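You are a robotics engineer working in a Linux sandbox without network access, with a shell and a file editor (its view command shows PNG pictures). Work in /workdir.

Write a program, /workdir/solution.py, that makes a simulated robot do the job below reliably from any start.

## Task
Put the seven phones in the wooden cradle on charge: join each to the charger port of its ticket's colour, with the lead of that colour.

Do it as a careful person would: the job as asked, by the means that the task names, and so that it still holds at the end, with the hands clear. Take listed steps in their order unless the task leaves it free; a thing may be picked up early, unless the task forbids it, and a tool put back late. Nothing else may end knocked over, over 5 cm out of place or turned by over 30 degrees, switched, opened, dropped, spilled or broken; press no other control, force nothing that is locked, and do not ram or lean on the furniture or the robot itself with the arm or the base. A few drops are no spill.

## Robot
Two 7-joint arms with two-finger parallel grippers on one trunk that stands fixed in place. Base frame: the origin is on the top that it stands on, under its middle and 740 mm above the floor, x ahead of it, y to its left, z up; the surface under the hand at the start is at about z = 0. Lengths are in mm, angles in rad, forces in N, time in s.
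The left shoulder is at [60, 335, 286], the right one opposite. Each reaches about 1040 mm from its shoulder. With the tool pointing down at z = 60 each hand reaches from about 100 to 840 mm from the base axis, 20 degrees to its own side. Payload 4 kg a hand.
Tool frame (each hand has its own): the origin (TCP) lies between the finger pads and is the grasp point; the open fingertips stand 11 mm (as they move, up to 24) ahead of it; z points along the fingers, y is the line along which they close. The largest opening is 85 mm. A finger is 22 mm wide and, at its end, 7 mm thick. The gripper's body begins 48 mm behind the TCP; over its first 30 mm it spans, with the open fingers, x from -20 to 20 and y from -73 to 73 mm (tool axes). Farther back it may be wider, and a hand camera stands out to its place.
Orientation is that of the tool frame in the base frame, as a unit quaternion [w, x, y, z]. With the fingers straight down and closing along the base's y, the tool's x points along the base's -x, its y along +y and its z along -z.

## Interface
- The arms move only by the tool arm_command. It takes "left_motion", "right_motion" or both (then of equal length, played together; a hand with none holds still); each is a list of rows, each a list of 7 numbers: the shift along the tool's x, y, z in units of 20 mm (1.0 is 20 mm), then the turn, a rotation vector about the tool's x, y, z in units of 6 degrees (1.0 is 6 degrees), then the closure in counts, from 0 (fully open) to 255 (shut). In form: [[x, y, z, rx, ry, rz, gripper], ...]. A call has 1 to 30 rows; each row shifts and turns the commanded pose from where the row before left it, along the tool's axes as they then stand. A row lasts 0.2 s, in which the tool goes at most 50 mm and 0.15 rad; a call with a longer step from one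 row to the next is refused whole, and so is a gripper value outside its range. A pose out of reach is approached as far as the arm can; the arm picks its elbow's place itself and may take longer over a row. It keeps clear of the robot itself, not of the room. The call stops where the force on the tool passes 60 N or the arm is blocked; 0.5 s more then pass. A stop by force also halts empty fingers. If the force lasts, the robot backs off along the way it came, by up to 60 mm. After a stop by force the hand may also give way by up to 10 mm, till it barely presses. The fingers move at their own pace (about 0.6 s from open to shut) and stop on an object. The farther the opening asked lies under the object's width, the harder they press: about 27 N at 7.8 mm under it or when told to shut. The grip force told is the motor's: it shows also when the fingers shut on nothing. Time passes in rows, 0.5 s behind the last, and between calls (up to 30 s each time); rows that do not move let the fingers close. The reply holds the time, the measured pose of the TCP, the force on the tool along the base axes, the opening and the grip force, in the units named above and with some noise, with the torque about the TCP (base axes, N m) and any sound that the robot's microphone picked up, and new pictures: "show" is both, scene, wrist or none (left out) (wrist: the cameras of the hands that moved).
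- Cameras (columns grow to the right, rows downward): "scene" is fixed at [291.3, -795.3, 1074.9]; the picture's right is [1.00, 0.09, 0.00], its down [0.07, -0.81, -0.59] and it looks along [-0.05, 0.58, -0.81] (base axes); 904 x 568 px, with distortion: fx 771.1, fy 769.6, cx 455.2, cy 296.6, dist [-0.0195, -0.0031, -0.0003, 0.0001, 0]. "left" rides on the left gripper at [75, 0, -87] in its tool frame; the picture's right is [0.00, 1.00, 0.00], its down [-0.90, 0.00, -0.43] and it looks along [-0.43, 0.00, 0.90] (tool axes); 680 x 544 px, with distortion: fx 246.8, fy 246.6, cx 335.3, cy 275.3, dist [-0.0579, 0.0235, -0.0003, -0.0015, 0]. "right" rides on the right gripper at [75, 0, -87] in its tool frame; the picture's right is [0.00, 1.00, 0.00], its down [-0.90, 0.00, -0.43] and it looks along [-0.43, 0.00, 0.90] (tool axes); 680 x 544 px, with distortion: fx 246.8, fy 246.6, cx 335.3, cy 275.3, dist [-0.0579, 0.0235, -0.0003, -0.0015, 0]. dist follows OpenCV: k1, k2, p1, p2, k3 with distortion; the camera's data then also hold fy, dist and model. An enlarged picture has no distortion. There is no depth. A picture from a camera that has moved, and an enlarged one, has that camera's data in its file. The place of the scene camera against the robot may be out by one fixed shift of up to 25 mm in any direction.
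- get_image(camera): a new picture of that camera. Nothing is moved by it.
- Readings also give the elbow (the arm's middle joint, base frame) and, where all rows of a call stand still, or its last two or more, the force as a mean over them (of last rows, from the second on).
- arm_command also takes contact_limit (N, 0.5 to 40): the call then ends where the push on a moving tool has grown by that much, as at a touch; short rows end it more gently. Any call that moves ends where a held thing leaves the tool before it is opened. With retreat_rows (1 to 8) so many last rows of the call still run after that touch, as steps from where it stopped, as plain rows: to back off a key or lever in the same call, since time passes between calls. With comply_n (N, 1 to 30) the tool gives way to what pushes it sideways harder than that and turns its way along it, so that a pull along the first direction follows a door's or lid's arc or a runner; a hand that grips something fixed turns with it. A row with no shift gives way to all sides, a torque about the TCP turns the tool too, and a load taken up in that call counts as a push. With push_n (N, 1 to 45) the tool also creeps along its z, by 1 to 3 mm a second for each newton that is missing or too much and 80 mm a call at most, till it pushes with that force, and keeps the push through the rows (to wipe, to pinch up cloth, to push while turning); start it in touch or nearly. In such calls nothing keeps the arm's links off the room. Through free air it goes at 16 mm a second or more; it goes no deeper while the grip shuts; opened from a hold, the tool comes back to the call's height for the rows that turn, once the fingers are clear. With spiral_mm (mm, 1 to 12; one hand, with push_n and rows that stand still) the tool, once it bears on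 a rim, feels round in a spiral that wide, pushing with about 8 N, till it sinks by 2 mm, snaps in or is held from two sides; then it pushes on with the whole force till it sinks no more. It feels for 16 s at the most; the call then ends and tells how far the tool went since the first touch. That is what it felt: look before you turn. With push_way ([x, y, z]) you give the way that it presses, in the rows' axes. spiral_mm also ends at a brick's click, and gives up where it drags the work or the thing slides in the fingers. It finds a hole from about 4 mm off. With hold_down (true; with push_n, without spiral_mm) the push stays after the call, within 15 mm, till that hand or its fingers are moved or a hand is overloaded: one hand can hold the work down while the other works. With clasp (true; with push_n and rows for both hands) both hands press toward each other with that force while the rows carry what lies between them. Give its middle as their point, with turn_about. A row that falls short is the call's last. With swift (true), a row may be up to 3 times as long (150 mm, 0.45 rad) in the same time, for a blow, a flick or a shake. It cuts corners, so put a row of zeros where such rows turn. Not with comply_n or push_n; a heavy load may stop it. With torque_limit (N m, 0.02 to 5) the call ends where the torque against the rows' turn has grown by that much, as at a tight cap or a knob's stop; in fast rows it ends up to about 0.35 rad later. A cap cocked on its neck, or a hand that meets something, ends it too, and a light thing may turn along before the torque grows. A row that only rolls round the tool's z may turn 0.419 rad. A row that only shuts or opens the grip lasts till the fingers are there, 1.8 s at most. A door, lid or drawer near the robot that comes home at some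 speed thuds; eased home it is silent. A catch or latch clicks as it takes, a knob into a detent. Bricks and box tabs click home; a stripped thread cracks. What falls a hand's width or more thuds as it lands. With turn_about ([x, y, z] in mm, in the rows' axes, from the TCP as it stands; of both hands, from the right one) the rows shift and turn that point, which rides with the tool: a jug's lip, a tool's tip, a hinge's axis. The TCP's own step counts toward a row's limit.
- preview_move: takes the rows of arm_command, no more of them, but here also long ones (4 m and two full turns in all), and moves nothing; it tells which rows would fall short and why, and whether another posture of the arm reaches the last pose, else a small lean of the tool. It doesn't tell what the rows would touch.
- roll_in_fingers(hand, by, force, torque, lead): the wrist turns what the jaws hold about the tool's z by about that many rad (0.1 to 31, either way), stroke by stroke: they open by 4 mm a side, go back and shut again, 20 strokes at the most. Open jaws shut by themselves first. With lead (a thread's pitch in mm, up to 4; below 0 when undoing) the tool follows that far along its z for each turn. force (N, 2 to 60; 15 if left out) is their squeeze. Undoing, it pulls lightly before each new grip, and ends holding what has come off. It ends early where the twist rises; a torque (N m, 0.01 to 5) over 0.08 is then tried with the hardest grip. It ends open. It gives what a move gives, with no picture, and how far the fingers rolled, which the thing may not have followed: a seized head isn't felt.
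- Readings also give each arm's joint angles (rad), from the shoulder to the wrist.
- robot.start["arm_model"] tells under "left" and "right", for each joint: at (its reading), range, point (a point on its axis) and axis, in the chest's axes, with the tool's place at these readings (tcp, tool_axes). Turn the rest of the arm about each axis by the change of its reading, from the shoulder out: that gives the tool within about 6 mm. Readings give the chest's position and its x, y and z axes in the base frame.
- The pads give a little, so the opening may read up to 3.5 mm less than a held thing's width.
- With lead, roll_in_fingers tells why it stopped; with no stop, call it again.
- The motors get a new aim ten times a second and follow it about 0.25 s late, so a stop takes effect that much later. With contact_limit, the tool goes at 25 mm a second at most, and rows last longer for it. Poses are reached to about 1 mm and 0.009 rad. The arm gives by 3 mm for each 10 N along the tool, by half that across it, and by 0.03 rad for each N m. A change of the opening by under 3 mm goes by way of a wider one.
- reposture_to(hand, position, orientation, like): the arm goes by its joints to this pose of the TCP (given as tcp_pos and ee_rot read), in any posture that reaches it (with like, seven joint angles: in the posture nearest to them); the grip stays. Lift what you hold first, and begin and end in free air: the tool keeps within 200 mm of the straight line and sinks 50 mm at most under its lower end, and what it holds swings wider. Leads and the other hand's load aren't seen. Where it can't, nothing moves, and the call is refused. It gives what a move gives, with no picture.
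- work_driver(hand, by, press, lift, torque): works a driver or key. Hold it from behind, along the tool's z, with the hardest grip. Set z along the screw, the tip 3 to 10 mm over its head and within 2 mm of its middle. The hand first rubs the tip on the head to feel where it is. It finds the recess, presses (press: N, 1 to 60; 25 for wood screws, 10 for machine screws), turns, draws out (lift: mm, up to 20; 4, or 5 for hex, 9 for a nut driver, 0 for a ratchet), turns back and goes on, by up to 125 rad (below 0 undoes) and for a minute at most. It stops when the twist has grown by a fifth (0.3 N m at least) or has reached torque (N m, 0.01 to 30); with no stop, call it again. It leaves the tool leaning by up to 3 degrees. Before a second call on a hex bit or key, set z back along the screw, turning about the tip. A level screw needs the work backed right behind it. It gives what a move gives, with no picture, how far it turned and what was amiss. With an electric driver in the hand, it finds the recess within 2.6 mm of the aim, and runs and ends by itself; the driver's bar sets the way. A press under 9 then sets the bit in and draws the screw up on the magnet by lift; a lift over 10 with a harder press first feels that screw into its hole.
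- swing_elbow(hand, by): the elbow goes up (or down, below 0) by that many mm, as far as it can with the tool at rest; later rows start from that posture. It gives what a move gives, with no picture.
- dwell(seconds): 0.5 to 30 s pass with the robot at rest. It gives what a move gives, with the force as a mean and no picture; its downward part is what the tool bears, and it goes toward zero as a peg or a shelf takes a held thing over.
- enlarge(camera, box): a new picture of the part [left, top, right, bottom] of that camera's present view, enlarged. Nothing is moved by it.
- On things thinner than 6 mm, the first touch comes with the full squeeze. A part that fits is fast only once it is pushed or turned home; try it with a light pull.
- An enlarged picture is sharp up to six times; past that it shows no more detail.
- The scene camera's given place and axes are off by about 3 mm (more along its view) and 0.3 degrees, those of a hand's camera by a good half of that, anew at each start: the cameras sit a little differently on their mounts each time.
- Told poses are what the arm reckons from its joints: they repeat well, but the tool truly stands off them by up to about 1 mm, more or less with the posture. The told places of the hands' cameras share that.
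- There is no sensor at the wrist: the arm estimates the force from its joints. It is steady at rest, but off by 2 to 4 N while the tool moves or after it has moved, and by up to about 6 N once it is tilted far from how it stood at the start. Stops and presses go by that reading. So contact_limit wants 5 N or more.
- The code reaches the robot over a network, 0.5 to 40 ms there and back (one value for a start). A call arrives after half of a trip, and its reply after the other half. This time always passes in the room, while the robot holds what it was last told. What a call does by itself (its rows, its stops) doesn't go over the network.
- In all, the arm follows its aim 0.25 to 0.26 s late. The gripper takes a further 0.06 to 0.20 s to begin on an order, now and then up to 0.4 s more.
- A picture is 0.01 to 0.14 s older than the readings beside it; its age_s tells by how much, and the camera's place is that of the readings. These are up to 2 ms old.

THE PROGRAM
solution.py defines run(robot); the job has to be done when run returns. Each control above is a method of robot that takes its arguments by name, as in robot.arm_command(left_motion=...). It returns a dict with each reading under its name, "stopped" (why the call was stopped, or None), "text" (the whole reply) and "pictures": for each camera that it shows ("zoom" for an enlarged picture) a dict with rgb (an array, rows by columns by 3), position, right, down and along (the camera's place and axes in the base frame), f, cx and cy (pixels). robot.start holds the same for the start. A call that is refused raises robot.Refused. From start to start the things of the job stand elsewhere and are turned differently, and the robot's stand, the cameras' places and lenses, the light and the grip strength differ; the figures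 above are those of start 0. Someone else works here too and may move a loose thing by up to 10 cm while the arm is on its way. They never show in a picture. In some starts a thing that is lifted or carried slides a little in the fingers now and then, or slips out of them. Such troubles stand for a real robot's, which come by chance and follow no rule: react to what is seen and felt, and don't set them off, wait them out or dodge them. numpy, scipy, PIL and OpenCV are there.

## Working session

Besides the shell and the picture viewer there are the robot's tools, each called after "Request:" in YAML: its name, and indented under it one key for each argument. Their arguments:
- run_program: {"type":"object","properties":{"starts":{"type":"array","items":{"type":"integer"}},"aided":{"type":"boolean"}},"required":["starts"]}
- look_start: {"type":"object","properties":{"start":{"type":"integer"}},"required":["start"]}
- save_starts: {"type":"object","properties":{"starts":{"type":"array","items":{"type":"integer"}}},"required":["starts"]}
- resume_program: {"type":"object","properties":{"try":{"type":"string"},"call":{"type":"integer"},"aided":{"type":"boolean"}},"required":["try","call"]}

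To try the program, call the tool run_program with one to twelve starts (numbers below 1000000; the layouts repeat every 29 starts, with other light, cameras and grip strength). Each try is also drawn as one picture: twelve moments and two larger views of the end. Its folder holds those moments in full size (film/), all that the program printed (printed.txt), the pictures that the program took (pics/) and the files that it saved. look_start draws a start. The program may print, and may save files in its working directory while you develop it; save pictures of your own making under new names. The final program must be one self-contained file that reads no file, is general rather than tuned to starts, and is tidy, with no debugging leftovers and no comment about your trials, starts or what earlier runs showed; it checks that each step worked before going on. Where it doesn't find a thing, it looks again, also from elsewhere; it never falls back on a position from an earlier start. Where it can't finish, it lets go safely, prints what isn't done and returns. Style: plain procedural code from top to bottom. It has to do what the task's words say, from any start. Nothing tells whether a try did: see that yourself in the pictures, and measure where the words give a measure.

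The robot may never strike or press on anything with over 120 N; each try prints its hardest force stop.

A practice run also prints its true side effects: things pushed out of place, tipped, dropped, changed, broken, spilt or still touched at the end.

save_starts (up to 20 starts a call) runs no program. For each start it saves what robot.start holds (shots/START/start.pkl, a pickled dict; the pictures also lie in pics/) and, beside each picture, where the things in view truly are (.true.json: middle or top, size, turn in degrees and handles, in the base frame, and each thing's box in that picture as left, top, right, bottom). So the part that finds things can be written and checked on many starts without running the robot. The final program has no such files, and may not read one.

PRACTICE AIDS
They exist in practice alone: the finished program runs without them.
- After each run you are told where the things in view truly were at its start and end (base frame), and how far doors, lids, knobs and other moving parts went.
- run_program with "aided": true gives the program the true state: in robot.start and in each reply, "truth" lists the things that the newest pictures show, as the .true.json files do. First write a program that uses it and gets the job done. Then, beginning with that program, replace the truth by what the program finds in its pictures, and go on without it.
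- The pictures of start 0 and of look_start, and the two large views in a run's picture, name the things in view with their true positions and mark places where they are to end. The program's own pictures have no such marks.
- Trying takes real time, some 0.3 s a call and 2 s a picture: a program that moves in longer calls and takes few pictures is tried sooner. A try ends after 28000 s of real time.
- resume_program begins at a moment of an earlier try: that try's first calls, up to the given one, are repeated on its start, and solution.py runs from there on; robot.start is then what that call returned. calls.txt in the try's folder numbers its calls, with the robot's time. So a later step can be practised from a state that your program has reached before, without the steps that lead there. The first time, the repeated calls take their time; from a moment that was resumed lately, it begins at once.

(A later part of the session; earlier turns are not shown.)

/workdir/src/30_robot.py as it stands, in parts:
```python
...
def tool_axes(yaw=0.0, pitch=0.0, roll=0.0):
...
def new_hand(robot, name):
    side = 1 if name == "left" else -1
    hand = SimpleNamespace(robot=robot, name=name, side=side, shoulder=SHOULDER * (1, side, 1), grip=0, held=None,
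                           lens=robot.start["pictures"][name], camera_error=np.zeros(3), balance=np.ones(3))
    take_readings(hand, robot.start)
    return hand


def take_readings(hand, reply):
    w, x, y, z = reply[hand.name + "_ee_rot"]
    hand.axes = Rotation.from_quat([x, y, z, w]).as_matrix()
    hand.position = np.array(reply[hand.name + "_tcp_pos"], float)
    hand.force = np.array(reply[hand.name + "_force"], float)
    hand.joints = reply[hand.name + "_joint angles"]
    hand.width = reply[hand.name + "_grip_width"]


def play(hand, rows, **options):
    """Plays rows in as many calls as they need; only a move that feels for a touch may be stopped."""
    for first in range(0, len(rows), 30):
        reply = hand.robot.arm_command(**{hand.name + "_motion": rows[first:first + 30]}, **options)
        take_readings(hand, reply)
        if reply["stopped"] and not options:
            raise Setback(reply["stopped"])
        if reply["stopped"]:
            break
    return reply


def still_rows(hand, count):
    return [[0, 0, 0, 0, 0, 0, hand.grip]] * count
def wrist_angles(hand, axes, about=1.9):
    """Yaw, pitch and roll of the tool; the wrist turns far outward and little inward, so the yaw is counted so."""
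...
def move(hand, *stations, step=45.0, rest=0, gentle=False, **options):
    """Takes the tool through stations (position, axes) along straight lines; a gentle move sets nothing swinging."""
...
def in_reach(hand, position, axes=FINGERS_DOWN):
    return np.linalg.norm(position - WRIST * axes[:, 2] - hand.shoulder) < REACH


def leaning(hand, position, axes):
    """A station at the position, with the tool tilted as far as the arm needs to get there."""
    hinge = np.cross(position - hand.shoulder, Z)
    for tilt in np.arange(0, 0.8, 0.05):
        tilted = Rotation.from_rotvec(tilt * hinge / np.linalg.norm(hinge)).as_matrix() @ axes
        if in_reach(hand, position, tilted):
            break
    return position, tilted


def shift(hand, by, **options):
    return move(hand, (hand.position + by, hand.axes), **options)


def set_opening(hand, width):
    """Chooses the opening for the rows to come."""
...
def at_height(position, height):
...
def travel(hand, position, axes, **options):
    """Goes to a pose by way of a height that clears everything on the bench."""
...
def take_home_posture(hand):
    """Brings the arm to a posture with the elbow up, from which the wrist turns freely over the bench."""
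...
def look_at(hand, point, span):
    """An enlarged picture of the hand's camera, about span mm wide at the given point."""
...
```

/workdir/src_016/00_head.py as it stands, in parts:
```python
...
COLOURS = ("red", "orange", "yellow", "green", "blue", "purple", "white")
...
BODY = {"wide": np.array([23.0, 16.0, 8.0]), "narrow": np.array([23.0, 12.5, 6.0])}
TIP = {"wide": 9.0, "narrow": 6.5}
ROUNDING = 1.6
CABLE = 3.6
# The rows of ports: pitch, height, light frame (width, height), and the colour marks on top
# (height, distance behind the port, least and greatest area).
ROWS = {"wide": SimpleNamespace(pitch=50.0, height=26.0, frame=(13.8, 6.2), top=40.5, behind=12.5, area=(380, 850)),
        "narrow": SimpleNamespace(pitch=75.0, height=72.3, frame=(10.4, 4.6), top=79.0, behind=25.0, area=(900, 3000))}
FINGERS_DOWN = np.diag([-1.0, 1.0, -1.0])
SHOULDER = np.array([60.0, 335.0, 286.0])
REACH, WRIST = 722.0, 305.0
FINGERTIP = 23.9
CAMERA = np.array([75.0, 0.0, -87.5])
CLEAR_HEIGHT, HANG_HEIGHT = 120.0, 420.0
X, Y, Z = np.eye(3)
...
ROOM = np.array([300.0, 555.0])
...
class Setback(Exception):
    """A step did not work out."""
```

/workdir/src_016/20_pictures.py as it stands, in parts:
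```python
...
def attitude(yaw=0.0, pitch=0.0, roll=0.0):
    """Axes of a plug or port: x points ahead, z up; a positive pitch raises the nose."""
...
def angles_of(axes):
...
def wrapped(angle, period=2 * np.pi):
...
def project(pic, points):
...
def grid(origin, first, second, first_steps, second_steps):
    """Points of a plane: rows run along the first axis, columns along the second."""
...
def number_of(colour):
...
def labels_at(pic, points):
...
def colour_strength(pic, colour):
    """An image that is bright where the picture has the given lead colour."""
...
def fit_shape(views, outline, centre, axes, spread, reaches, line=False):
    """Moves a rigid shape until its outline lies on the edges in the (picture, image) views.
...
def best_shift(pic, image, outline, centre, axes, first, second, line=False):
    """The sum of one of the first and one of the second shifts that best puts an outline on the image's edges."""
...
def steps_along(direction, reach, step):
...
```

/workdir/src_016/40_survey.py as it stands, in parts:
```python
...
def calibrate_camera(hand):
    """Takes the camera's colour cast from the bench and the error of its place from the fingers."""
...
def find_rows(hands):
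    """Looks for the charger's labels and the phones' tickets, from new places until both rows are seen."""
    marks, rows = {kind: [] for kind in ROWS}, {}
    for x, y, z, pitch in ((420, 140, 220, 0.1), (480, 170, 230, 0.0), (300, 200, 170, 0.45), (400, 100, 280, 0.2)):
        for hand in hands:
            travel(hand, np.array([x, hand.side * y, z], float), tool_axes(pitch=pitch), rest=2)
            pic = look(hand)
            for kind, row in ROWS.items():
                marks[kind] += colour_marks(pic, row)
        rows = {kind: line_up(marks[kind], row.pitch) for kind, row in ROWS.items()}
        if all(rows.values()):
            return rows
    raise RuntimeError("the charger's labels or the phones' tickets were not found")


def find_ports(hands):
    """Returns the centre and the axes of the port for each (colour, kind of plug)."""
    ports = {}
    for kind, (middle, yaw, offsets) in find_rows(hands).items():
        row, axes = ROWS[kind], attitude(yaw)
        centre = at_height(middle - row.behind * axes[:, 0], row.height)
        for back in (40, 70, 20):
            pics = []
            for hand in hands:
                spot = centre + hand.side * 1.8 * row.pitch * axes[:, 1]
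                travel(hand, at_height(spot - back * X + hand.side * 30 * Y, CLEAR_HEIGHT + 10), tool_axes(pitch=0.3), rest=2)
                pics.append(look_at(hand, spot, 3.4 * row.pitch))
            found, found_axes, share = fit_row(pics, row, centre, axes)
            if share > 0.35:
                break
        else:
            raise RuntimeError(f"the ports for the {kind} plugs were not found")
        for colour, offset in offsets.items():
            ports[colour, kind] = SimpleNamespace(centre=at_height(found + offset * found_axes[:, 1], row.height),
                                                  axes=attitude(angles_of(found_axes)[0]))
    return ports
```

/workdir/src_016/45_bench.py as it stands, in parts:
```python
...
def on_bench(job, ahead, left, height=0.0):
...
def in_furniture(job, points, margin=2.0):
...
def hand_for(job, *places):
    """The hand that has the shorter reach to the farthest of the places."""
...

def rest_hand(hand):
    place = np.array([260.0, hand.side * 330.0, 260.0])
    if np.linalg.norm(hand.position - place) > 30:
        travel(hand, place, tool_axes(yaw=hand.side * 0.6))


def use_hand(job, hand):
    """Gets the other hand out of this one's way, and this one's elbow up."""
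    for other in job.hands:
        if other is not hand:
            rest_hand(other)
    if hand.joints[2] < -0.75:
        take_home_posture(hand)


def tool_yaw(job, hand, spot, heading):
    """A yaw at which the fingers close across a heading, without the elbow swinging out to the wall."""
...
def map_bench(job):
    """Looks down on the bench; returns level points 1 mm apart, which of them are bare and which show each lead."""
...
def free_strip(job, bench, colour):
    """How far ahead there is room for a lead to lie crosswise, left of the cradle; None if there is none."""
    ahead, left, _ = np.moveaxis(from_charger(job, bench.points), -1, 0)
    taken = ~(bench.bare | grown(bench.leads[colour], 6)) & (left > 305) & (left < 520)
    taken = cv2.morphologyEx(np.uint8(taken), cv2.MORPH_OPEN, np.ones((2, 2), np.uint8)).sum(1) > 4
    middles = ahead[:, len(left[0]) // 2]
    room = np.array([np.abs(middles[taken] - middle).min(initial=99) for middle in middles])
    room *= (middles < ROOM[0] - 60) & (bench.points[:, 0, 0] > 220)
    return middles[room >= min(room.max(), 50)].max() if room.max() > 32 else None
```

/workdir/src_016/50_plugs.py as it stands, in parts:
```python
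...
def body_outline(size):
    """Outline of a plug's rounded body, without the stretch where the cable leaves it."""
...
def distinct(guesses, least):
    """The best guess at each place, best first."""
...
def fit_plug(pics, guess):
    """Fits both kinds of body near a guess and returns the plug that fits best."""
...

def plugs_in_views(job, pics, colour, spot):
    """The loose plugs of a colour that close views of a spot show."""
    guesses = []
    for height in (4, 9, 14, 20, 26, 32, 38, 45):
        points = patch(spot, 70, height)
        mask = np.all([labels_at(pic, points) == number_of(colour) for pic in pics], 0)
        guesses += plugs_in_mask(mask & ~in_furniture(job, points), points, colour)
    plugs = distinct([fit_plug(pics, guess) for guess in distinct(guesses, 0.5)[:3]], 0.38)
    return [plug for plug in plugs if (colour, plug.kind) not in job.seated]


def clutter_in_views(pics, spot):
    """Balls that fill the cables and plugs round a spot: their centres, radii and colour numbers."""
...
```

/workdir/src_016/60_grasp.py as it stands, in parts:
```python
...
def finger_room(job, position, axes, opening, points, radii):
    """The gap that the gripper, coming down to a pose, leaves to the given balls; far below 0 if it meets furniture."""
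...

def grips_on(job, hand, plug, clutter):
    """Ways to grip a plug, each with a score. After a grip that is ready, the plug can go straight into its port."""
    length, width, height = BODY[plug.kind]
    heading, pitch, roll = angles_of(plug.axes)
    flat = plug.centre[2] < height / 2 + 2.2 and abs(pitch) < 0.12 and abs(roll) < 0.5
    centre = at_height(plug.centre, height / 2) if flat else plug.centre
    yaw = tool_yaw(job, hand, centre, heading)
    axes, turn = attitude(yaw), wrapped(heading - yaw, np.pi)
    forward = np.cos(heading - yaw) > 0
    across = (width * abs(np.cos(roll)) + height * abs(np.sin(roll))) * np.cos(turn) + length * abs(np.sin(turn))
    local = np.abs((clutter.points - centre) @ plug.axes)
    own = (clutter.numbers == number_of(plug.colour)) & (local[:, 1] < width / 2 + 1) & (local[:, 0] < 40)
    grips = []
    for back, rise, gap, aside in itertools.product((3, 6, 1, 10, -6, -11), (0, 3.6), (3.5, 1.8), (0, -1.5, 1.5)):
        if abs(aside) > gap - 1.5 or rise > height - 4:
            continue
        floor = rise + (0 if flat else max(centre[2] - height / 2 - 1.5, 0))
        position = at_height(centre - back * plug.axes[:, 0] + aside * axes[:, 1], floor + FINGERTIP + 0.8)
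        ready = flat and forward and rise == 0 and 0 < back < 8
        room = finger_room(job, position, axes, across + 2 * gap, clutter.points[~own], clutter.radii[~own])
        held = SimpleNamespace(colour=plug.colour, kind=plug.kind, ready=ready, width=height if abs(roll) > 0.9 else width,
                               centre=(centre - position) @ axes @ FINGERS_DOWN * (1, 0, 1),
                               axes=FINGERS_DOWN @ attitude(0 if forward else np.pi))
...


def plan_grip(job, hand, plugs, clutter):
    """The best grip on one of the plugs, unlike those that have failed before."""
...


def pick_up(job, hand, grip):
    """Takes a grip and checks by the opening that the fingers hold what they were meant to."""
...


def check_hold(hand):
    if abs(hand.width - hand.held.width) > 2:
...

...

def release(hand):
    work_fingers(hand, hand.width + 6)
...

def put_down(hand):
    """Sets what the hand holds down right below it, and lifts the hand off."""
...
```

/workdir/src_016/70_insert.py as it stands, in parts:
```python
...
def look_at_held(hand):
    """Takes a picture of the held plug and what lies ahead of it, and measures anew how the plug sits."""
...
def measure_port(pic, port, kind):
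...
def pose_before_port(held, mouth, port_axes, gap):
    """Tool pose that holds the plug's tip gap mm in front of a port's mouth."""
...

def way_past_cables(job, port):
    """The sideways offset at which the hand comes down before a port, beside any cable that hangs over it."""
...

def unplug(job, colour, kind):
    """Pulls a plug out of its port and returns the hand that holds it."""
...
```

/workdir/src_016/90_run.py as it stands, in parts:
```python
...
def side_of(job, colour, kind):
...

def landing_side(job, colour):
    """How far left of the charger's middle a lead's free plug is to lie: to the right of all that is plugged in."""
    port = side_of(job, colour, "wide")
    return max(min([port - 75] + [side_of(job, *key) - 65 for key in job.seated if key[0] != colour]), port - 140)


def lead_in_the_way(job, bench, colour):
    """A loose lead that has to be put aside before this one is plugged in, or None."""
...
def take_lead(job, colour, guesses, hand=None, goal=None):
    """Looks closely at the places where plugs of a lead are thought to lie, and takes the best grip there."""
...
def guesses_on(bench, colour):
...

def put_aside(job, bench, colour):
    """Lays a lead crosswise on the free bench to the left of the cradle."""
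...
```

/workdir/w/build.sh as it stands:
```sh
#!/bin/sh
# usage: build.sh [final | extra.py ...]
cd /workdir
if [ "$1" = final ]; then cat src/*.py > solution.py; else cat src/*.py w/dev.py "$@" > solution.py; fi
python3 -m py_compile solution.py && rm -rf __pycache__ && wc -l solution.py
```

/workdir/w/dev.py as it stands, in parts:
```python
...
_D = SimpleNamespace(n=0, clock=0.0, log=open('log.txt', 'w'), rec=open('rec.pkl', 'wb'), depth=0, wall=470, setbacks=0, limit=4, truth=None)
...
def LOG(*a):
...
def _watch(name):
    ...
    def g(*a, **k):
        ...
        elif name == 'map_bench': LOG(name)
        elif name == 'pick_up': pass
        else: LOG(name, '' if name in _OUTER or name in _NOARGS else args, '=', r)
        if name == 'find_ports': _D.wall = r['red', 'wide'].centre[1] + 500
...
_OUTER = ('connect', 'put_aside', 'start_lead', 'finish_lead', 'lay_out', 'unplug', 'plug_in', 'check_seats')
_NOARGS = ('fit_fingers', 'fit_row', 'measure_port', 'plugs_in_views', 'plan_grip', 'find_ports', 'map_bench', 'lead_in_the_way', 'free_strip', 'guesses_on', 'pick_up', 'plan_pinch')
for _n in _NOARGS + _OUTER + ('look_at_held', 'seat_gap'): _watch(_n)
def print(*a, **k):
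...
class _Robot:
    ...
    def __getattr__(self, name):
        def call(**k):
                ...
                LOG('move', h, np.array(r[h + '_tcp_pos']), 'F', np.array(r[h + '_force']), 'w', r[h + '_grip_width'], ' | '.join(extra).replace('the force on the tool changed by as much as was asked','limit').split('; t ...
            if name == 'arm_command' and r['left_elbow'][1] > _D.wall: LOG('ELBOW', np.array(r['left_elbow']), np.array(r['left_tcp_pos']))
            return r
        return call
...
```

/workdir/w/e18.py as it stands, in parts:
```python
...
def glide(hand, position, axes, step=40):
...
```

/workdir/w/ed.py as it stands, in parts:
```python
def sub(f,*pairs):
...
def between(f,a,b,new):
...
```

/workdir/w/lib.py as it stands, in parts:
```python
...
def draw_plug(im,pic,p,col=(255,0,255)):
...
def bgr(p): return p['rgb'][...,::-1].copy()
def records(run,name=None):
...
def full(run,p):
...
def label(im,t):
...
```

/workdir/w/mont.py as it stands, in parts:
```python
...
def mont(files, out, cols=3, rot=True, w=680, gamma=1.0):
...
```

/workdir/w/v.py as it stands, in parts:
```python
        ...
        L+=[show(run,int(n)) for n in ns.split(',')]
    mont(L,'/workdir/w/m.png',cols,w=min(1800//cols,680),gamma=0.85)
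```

```bash
cd /workdir; python - <<'E'
import sys; sys.path.insert(0,'w')
from ed import *
sub('src/00_head.py','REACH, WRIST = 722.0, 305.0','REACH, WRIST = (250.0, 722.0), 305.0','CLEAR_HEIGHT, HANG_HEIGHT = 120.0, 420.0','CLEAR_HEIGHT, HANG_HEIGHT = 138.0, 410.0')
sub('src/30_robot.py',
'''lens=robot.start["pictures"][name], camera_error=np.zeros(3), balance=np.ones(3))''','''lens=robot.start["pictures"][name], camera_error=np.zeros(3), balance=np.ones(3),
                           elbow_limit=np.inf, heard_pop=False)''',
'''    hand.width = reply[hand.name + "_grip_width"]
''','''    hand.elbow = reply[hand.name + "_elbow"]
    hand.width = reply[hand.name + "_grip_width"]
    hand.heard_pop |= "pop" in reply["text"]
''',
'''        if reply["stopped"]:
            break
    return reply
''','''        if reply["stopped"]:
            break
        if hand.elbow[1] > hand.elbow_limit and hand.position[2] > 60:
            take_readings(hand, hand.robot.swing_elbow(hand=hand.name, by=120))
    return reply
''',
'''    return np.linalg.norm(position - WRIST * axes[:, 2] - hand.shoulder) < REACH''','''    return REACH[0] < np.linalg.norm(position - WRIST * axes[:, 2] - hand.shoulder) < REACH[1]''',
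'''    hinge = np.cross(position - hand.shoulder, Z)
    for tilt in np.arange(0, 0.8, 0.05):''','''    out = position - hand.shoulder
    hinge = np.cross(out, Z) * np.sign(np.linalg.norm(out[:2]) - np.mean(REACH))
    for tilt in np.arange(0, 0.8, 0.05):''',
'''def shift(hand, by, **options):''','''def glide(hand, position, axes, step=40.0):
    move(hand, leaning(hand, position, axes), step=step, gentle=True)


def shift(hand, by, **options):''')
sub('src/40_survey.py','raise RuntimeError','raise Setback','CLEAR_HEIGHT + 10), tool_axes(pitch=0.3)','130), tool_axes(pitch=0.3)')
between('src/45_bench.py','def rest_hand','def use_hand','''def rest_hand(hand):
    place = np.array([310.0, 330.0, 260.0] if hand.side > 0 else [250.0, -520.0, 260.0])
    if np.linalg.norm(hand.position - place) > 30:
        travel(hand, place, tool_axes(yaw=hand.side * 1.3))


''')
sub('src/45_bench.py','''    room *= (middles < ROOM[0] - 60) & (bench.points[:, 0, 0] > 220)
''','''    room *= (middles < ROOM[0] - 60) & (bench.points[:, 0, 0] > SHOULDER[0] + REACH[0] + 10)
''')
sub('src/50_plugs.py','''    plugs = distinct([fit_plug(pics, guess) for guess in distinct(guesses, 0.5)[:3]], 0.38)
    return [plug for plug in plugs if (colour, plug.kind) not in job.seated]
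''','''    plugs = distinct([fit_plug(pics, guess) for guess in distinct(guesses, 0.45)[:3]], 0.22)
    taken = [job.ports[key].centre - 12 * X for key in job.seated]
    return [plug for plug in plugs if all(np.linalg.norm(plug.centre - place) > 14 for place in taken)]
''')
between('src/60_grasp.py','def grips_on','def pick_up','''def grip_at(job, hand, plug, tip, heading, opening, width, obstacles):
    """A grip across a heading with the fingertips at tip; the tool is pitched if the arm needs that."""
    yaw = tool_yaw(job, hand, tip, heading)
    for pitch in (0, 0.1, -0.1, 0.2, -0.2, 0.3, -0.3):
        axes = tool_axes(yaw, pitch)
        position = tip - FINGERTIP * axes[:, 2] + 11 * abs(pitch) * Z
        if in_reach(hand, position, axes):
            break
    forward = np.cos(heading - yaw) > 0
    held = SimpleNamespace(colour=plug.colour, kind=plug.kind, width=width, ready=forward and pitch == 0,
                           centre=(plug.centre - position) @ axes * (1, 0, 1),
                           axes=axes.T @ attitude(yaw if forward else yaw + np.pi))
    room = finger_room(job, position, axes @ FINGERS_DOWN, opening, *obstacles) - 50 * (not in_reach(hand, position, axes))
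    return SimpleNamespace(position=position, axes=axes, opening=opening, held=held, room=room, score=room)


def grips_on_body(job, hand, plug, clutter):
    """Ways to grip a plug. After a grip that is ready, the plug can go straight into its port."""
    length, width, height = BODY[plug.kind]
    heading, pitch, roll = angles_of(plug.axes)
    flat = plug.centre[2] < height / 2 + 2.5 and abs(pitch) < 0.15 and abs(roll) < 0.5
    if flat:
        plug.centre = at_height(plug.centre, height / 2)
    turn = wrapped(heading - tool_yaw(job, hand, plug.centre, heading), np.pi)
    across = (width * abs(np.cos(roll)) + height * abs(np.sin(roll))) * np.cos(turn) + length * abs(np.sin(turn))
    local = np.abs((clutter.points - plug.centre) @ plug.axes)
    others = (clutter.numbers != number_of(plug.colour)) | (local[:, 1] > width / 2 + 1) | (local[:, 0] > 40)
    grips = []
    for back, rise, gap, aside in itertools.product((3, 6, 1, 10, -6), (0, 3.6), (3.5, 1.8), (0, -1.5, 1.5)):
        if abs(aside) > gap - 1.5 or rise > height - 4:
            continue
        floor = rise + 0.8 + (0 if flat else max(plug.centre[2] - height / 2 - 1.5, 0))
        tip = at_height(plug.centre + attitude(heading) @ (-back, aside, 0), floor)
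        grip = grip_at(job, hand, plug, tip, heading, across + 2 * gap, height if abs(roll) > 0.9 else width,
                       (clutter.points[others], clutter.radii[others]))
        grip.held.ready &= flat and rise == 0 and 0 < back < 8
        grip.score += 2 * grip.held.ready - 0.1 * abs(back - 3) - 0.3 * rise + 0.2 * gap - 0.1 * abs(aside)
        grips.append(grip)
    return grips


def grips_on_cable(job, hand, plug, clutter):
    """Ways to pinch a straight stretch of the cable not far behind a plug."""
    own = clutter.numbers == number_of(plug.colour)
    ahead, left, up = ((clutter.points - plug.centre) @ plug.axes).T
    grips = []
    for middle in clutter.points[own & (ahead < -32) & (np.hypot(left, up) < -0.2 * ahead)][::4]:
        distances = np.linalg.norm(clutter.points - middle, axis=1)
        stretch = clutter.points[own & (distances < 10)]
        centre = stretch.mean(0)
        _, spread, directions = np.linalg.svd((stretch - centre)[:, :2] / len(stretch) ** 0.5, full_matrices=False)
        if len(stretch) < 10 or spread[0] < 4.5 or spread[1] > 1.5:
            continue
        toward = directions[0] * np.sign(directions[0] @ plug.axes[:2, 0])
        others = ~own | (np.abs((clutter.points - centre)[:, :2] @ directions[1]) > 4.5)
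        for gap in (3.5, 2.0):
            grip = grip_at(job, hand, plug, at_height(centre, max(centre[2] - 4.5, 0.3)), np.arctan2(*toward[::-1]),
                           CABLE + 2 * gap, CABLE, (clutter.points[others], clutter.radii[others]))
            grip.held.ready = False
            grip.score += 0.2 * gap - 1 - 0.01 * np.linalg.norm(centre - plug.centre)
            grips.append(grip)
    return grips


def plan_grip(job, hand, plugs, clutter):
    """The best grip at one of the plugs, by choice the wide one, and unlike the grips that have failed before."""
    grips = []
    for plug in plugs:
        if plug.score > 0.38 and (plug.colour, plug.kind) not in job.seated:
            grips += grips_on_body(job, hand, plug, clutter)
        grips += grips_on_cable(job, hand, plug, clutter)
    for grip in grips:
        grip.score += 2 * (grip.held.kind == "wide" and (grip.held.colour, "wide") not in job.seated)
        grip.score -= sum(2 * np.exp(-np.linalg.norm(grip.position - place) / 10) for place in job.missed)
    return max((grip for grip in grips if grip.room > -20), key=lambda grip: grip.score, default=None)


''')
between('src/60_grasp.py','def check_hold','def release','''def holds(hand):
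    return hand.held is not None and abs(hand.width - hand.held.width) < 2


def check_hold(hand):
    if not holds(hand):
        raise Setback(f"the {hand.held.colour} lead has slipped out")


def lower_lead(job, hand, spot, heading):
    """Lifts the held lead till it hangs free, and lowers it over a spot till its other plug lies on the bench.

    That plug leaves and meets the bench slowly, so that it does not swing, and it is not carried over the cradle.
    """
    axes, upright = attitude(heading) @ hand.held.axes.T, tool_axes(wrist_angles(hand, hand.axes)[0])
    touching = 255 - max(np.linalg.norm(hand.held.centre[:2]) - 5, 0)
    for height, step in ((touching - 30, 40), (touching + 40, 10), (HANG_HEIGHT, 40)):
        glide(hand, at_height(hand.position, height), upright, step)
    over = at_height(spot + 30 * attitude(heading)[:, 0], HANG_HEIGHT)
    if in_furniture(job, np.linspace(hand.position, over, 30) * (1, 1, 0), 20)[3:-3].any():
        glide(hand, on_bench(job, -50, 350, HANG_HEIGHT), tool_axes(np.pi / 2))
    for height, step in ((HANG_HEIGHT, 40), (touching + 25, 40), (touching - 20, 4)):
        glide(hand, at_height(over, height), axes, step)
    glide(hand, at_height(spot, CLEAR_HEIGHT), axes, 20)
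    check_hold(hand)


''')
between('src/60_grasp.py','def put_down',None,'''def lift_hand(hand):
    move(hand, (at_height(hand.position, max(hand.position[2], CLEAR_HEIGHT)), hand.axes), step=24)


def put_down(hand):
    """Sets what the hand holds down right below it, and lifts the hand off."""
    position, axes = leaning(hand, at_height(hand.position, FINGERTIP + 2), tool_axes(wrist_angles(hand, hand.axes)[0]))
    move(hand, (at_height(position, min(hand.position[2], 72)), axes), step=24)
    move(hand, (position, axes), step=5, contact_limit=8)
    release(hand)
    lift_hand(hand)
''')
between('src/70_insert.py','def way_past_cables','def unplug','''def way_past_cables(job, hand, port):
    """The sideways offset at which the hand passes up and down before a port, beside a cable that hangs over it."""
    for colour in COLOURS:
        phone, other = ((job.ports[colour, kind].centre - port.centre) @ port.axes for kind in ("narrow", "wide"))
        if (colour, "narrow") in job.seated and phone[2] > 20 and abs(phone[1]) < 35:
            sides = phone[1] + np.arange(-32, 33.0)
            points = grid(port.centre + phone[2] * Z, *port.axes.T[:2], np.arange(-30, -16), sides)
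            seen = (labels_at(look_at(hand, points[0, 32], 150), points) == number_of(colour)).nonzero()[1]
            cable = np.median(sides[seen]) if len(seen) > 8 else phone[1]
            side = -np.sign(cable if abs(cable) > 10 else other[1] + 1)
            return side * max(side * (cable + phone[1]) / 2 + 29, 0) * port.axes[:, 1]
    return np.zeros(3)


def back_off(hand, port, aside):
    """Lets go of a seated plug and leaves it upward, by the way that passes the cables."""
    release(hand)
    above = hand.position + 11 * Z
    move(hand, (above, hand.axes), (above + 1.2 * aside - 10 * port.axes[:, 0], hand.axes), step=12)
    lift_hand(hand)


def plug_in(job, hand):
    """Takes the held plug to its port and pushes it home; it is home when it snaps in."""
    held = hand.held
    port = job.ports[held.colour, held.kind]
    ahead = port.axes[:, 0]
    position, axes = pose_before_port(held, port.centre, port.axes, 8)
    lift_hand(hand)
    move(hand, (at_height(position, CLEAR_HEIGHT), axes), step=24, rest=1)
    aside = way_past_cables(job, hand, port)
    beside = position - 8 * ahead + aside
    move(hand, (at_height(beside, CLEAR_HEIGHT), axes), (beside, axes), (position, axes), step=24, rest=2)
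    for lift in (0.3, 0.3, 2, -1.5):
        check_hold(hand)
        mouth, _, share = measure_port(look_at_held(hand), port, held.kind)
        move(hand, pose_before_port(held, (mouth if share > 0.3 else port.centre) + lift * Z, port.axes, 6), step=10, rest=1)
        start = hand.position
        reply = shift(hand, (6 + TIP[held.kind] + 6.5) * ahead, step=2.5, contact_limit=16)
        if "snap" in reply["text"]:
            job.seated.add((held.colour, held.kind))
            shift(hand, -4 * ahead)
            back_off(hand, port, aside)
            return True
        move(hand, (start - 2 * ahead, hand.axes), step=10, rest=1)
    move(hand, (beside, axes), (at_height(beside, CLEAR_HEIGHT), axes), step=24)
    return False


def seat_gap(pic, port, colour, kind):
    """How far a plug stands out of its port in a picture, and how well it shows there."""
    outline, image = body_outline(BODY[kind]), colour_strength(pic, colour)
    home = port.centre - BODY[kind][0] / 2 * port.axes[:, 0]
    offset, _ = best_shift(pic, image, outline, home - 4 * port.axes[:, 0], port.axes,
                           steps_along(port.axes[:, 0], 6, 0.4), steps_along(port.axes[:, 1], 2.4, 0.4))
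    centre, _, share = fit_shape([(pic, image)], outline, home - 4 * port.axes[:, 0] + offset, port.axes,
                                 [3, 2, 0.01, 0.01, 0.01, 0.03], [1.2, 0.8, 0.6])
    return (home - centre) @ port.axes[:, 0], share


def check_seats(job):
    """Looks at every plug that was pushed home."""
    for colour, kind in sorted(job.seated, key=lambda key: -job.ports[key].centre[1]):
        port = job.ports[colour, kind]
        hand = hand_for(job, port.centre)
        use_hand(job, hand)
        set_opening(hand, 85)
        travel(hand, *leaning(hand, at_height(port.centre + 25 * X, CLEAR_HEIGHT + 10), tool_axes()), rest=1)
        seat_gap(look_at(hand, port.centre - 12 * X, 70), port, colour, kind)


''')
between('src/90_run.py','def landing_side','def lead_in_the_way','''def landing_side(job, colour):
    """How far left of the charger's middle a lead's free plug is to lie: to the right of all that is plugged in."""
    port = side_of(job, colour, "wide")
    return max(min([port - 75] + [side_of(job, *key) - 100 for key in job.seated if key[0] != colour]), port - 125)


''')
between('src/90_run.py','def put_aside',None,'''def lay_aside(job, hand, ahead):
    """Lays the held lead crosswise on the free bench to the left of the cradle."""
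    way = 1 if hand.held.axes[0, 0] < 0 else -1
    offset = SPREAD / 2 if hand.held.kind == "wide" else -SPREAD / 2
    lower_lead(job, hand, on_bench(job, ahead - way * offset, 405 + way * (75 - abs(hand.held.centre[0]))), way * np.pi / 2)
    put_down(hand)


def lay_out(job, hand, ahead):
    """Lays the held lead where its wide plug can be gripped well: aside if that suits, or else beside its port."""
    if hand.side > 0 and ahead is not None and hand.held.axes[0, 0] < 0:
        lay_aside(job, hand, ahead)
    else:
        side = landing_side(job, hand.held.colour) + 15 - SPREAD * (hand.held.kind == "narrow")
        lower_lead(job, hand, on_bench(job, -70 - abs(hand.held.centre[0]), side), 0)
        put_down(hand)


def put_aside(job, bench, colour):
    ahead = free_strip(job, bench, colour)
    if ahead is None:
        raise Setback(f"there is no room to put the {colour} lead aside")
    lay_aside(job, take_lead(job, colour, guesses_on(bench, colour), hand=job.hands[0]), ahead)


def start_lead(job, bench, colour):
    """Takes a lead up; if it is held well by its wide plug, lays the rest down beside the port and plugs that in."""
    lane = on_bench(job, -60, landing_side(job, colour) + SPREAD)
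    hand = take_lead(job, colour, guesses_on(bench, colour), goal=lane)
    if hand.held.ready and hand.held.kind == "wide":
        lower_lead(job, hand, lane, 0)
        if plug_in(job, hand):
            return
    lay_out(job, hand, free_strip(job, bench, colour))


def finish_lead(job, colour, kind, search):
    """Plugs in the end of a lead that is still loose, or lays it where it can be gripped better."""
    landing = SimpleNamespace(centre=on_bench(job, -42, landing_side(job, colour), 3), axes=attitude(-0.4))
    guesses = guesses_on(map_bench(job), colour) if search else [landing]
    hand = take_lead(job, colour, guesses, goal=job.ports[colour, kind].centre)
    if not (hand.held.ready and plug_in(job, hand)):
        spot = landing.centre - (10 + abs(hand.held.centre[0])) * landing.axes[:, 0]
        travel(hand, *leaning(hand, at_height(spot, CLEAR_HEIGHT), landing.axes @ hand.held.axes.T))
        put_down(hand)


def let_go(job):
    """After a setback: sets down what a hand still holds, and lifts the hands off."""
    for hand in job.hands:
        try:
            if holds(hand):
                put_down(hand)
            elif hand.grip == 255:
                release(hand)
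            if hand.position[2] < CLEAR_HEIGHT - 5:
                lift_hand(hand)
        except job.setbacks as setback:
            print("Setback:", setback)


def connect(job, colour):
    """Works at one lead, a step at a time, until both its plugs are home or the steps are used up."""
    tries, failures, job.stuck = 0, [], []
    for _ in range(16):
        loose = [kind for kind in BODY if (colour, kind) not in job.seated]
        blocker = None
        try:
            if not loose:
                return
            if len(loose) == 2:
                tries, bench = 0, map_bench(job)
                blocker = lead_in_the_way(job, bench, colour)
                if blocker:
                    put_aside(job, bench, blocker)
                else:
                    start_lead(job, bench, colour)
            elif tries < 4:
                tries += 1
                finish_lead(job, colour, loose[0], search=tries > 1)
            else:
                ahead = free_strip(job, map_bench(job), colour)
                lay_out(job, unplug(job, colour, next(kind for kind in BODY if kind not in loose)), ahead)
        except job.setbacks as setback:
            print("Setback:", setback)
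            failures.append(blocker)
            if failures.count(blocker) > 2:
                job.stuck.append(blocker)
            let_go(job)


def survey(job):
    for hand in job.hands:
        take_home_posture(hand)
    for hand in job.hands:
        calibrate_camera(hand)
    job.ports = find_ports(job.hands)
    wide = [port for (_, kind), port in job.ports.items() if kind == "wide"]
    job.charger = SimpleNamespace(centre=np.mean([port.centre for port in wide], 0), axes=wide[0].axes)
    job.hands[0].elbow_limit = on_bench(job, 0, ROOM[1] - 75)[1]


def run(robot):
    job = SimpleNamespace(hands=[new_hand(robot, name) for name in ("left", "right")], seated=set(), missed=[],
                          setbacks=(Setback, robot.Refused))
    survey(job)
    for colour in sorted(COLOURS, key=lambda colour: -side_of(job, colour, "wide")):
        connect(job, colour)
    check_seats(job)
    for hand in job.hands:
        rest_hand(hand)
    print("Not done:", [key for key in job.ports if key not in job.seated])
''')
sub('src/00_head.py','CABLE = 3.6\n','''CABLE = 3.6
# A lead springs into a U; laid down gently, its narrow plug comes to lie this far to the right of the wide one.
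SPREAD = 56.0
''')
sub('w/dev.py',"""            if name == 'arm_command' and r['left_elbow'][1] > _D.wall: LOG('ELBOW', np.array(r['left_elbow']), np.array(r['left_tcp_pos']))
""","""            if name == 'swing_elbow' or name == 'arm_command' and h == 'left' and r['left_elbow'][1] > _D.wall - 20: LOG('ELBOW', name, 'rel %.0f' % (r['left_elbow'][1] - _D.wall + 500), np.array(r['left_elbow']), np.array(r['left_tcp_pos']), 'j7', r['left_joint angles'][6], extra if name == 'swing_elbow' else '')
            if name == 'arm_command' and r[h + '_elbow'][2] < 330: LOG('LOWELBOW', h, np.array(r[h + '_elbow']), np.array(r[h + '_tcp_pos']))
""","'pick_up', 'plan_pinch')","'pick_up', 'way_past_cables')","limit=4","limit=6","        elif name == 'pick_up': pass\n","        elif name == 'pick_up': LOG('picked w', a[1].width)\n        elif name == 'seat_gap': LOG(name, a[2], a[3], r)\n")
E
cat > w/t.py <<'E'
from v import *
import time
def replan(run,n):
    R=records(run); r=[x for x in R if x[0]=='plugs_in_views' and x[2]<=n][-1]; job,pics,colour,spot=r[3]
    g=[x for x in R if x[0]=='plan_grip' and x[2]==r[2]][0]; hand=g[3][1]
    pics=[full(run,p) for p in pics]; t=time.time()
    plugs=plugs_in_views(job,pics,colour,spot); cl=clutter_in_views(pics,spot); job.missed=[]
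    grip=plan_grip(job,hand,plugs,cl); im=bgr(pics[-1]); p=pics[-1]
    for q in plugs: draw_plug(im,p,q)
    pin=[x for q in plugs for x in grips_on_cable(job,hand,q,cl)]
    for r_,col in ((max(pin,key=lambda g:g.score,default=None),(255,255,0)),(grip,(0,0,0))):
        if r_:
            for s in (-1,1):
                c=[r_.position+r_.axes@(u,s*(r_.opening/2+v),FINGERTIP) for u,v in ((-11,0),(11,0),(11,7),(-11,7))]
                cv2.polylines(im,[project(p,np.array(c)).round().astype(np.int32)],True,col,2,cv2.LINE_AA)
    print(run,n,[(q.kind,round(q.score,2),q.centre[2].round(1)) for q in plugs],len(pin),grip and (grip.held.kind,grip.held.width,bool(grip.held.ready),round(grip.room,1),round(grip.score,1),grip.position[2].round(1)),round(time.time()-t,1))
    return label(im,f'{run[4:]} {n}')
L=[replan('016_start'+a,n) for a,n in (('7',31),('7',132),('0',148),('13',232),('4',302),('3',259),('5',284),('4',449))]
mont(L,'/workdir/w/m.png',4,w=450,gamma=0.85)
E
cd w; python t.py
```

```text
016_start7 31 [('wide', np.float64(0.7), np.float64(4.0)), ('narrow', np.float64(0.61), np.float64(3.0))] 12 ('wide', 3.6, False, np.float64(2.5), np.float64(3.9), np.float64(24.4)) 0.8
016_start7 132 [('narrow', np.float64(0.64), np.float64(3.0))] 0 ('narrow', np.float64(12.5), True, np.float64(-9.1), np.float64(-6.8), np.float64(24.7)) 0.4
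016_start0 148 [('wide', np.float64(0.74), np.float64(4.0)), ('narrow', np.float64(0.69), np.float64(3.0))] 18 ('wide', 3.6, False, np.float64(2.5), np.float64(3.7), np.float64(24.2)) 0.7
016_start13 232 [('wide', np.float64(0.56), np.float64(8.5)), ('narrow', np.float64(0.38), np.float64(3.0))] 14 ('wide', 3.6, False, np.float64(2.5), np.float64(3.8), np.float64(24.7)) 0.8
016_start4 302 [('narrow', np.float64(0.78), np.float64(3.0)), ('wide', np.float64(0.76), np.float64(4.0))] 16 ('wide', np.float64(16.0), True, np.float64(1.1), np.float64(5.5), np.float64(24.7)) 0.7
016_start3 259 [('wide', np.float64(0.71), np.float64(6.9))] 6 ('wide', 3.6, False, np.float64(-3.1), np.float64(-1.8), np.float64(24.4)) 0.4
016_start5 284 [('wide', np.float64(0.29), np.float64(9.4))] 6 ('wide', 3.6, False, np.float64(-0.7), np.float64(0.6), np.float64(24.2)) 0.5
016_start4 449 [('wide', np.float64(0.56), np.float64(4.0))] 10 ('wide', np.float64(16.0), True, np.float64(2.5), np.float64(7.2), np.float64(24.7)) 0.4
```

View /workdir/w/m.png

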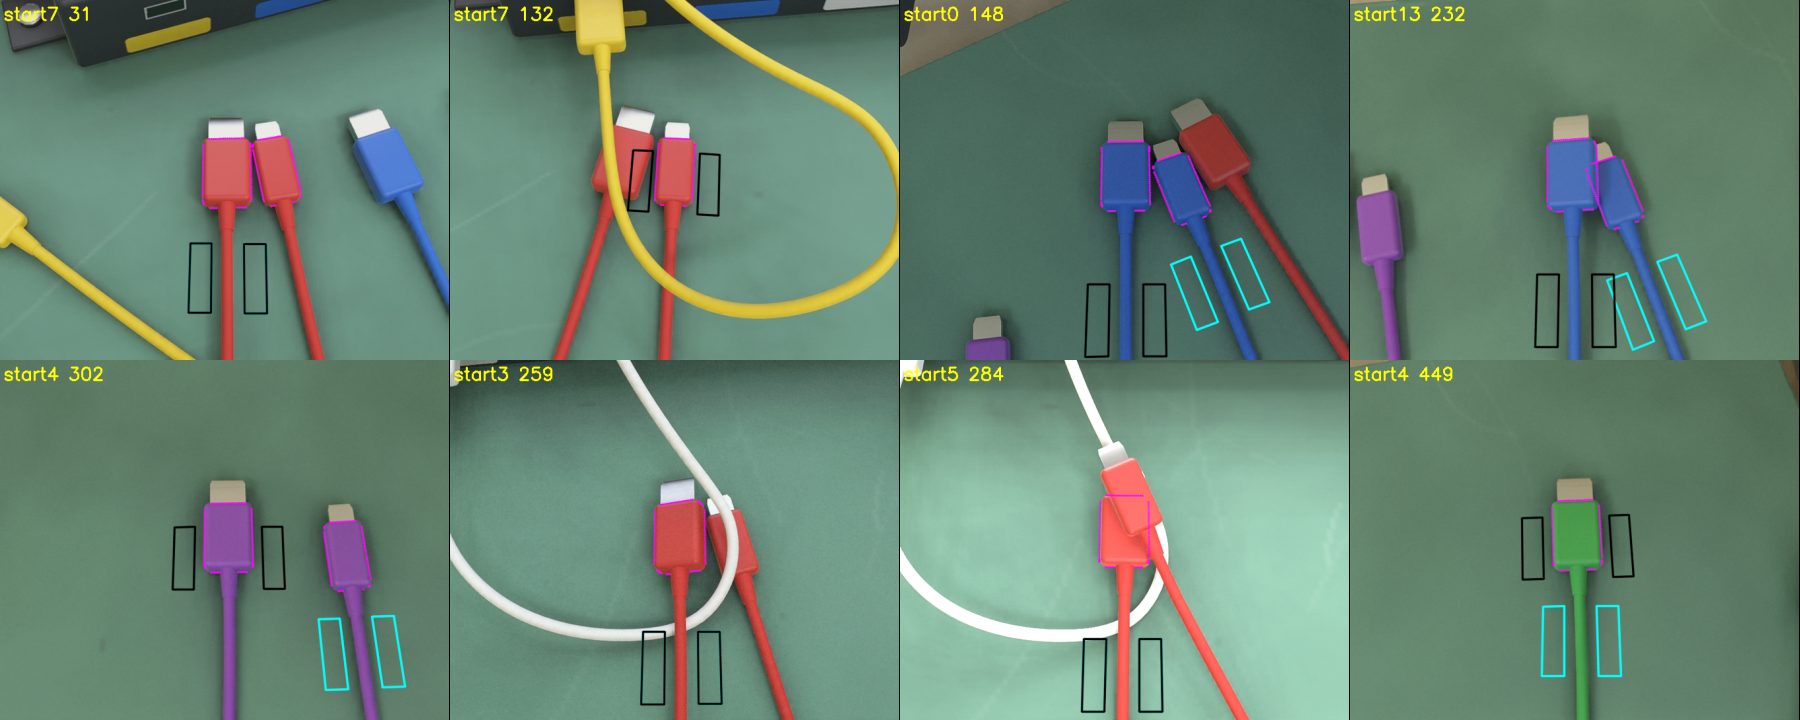

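```bash
cd /workdir; w/build.sh
```

```text
1296 solution.py
```

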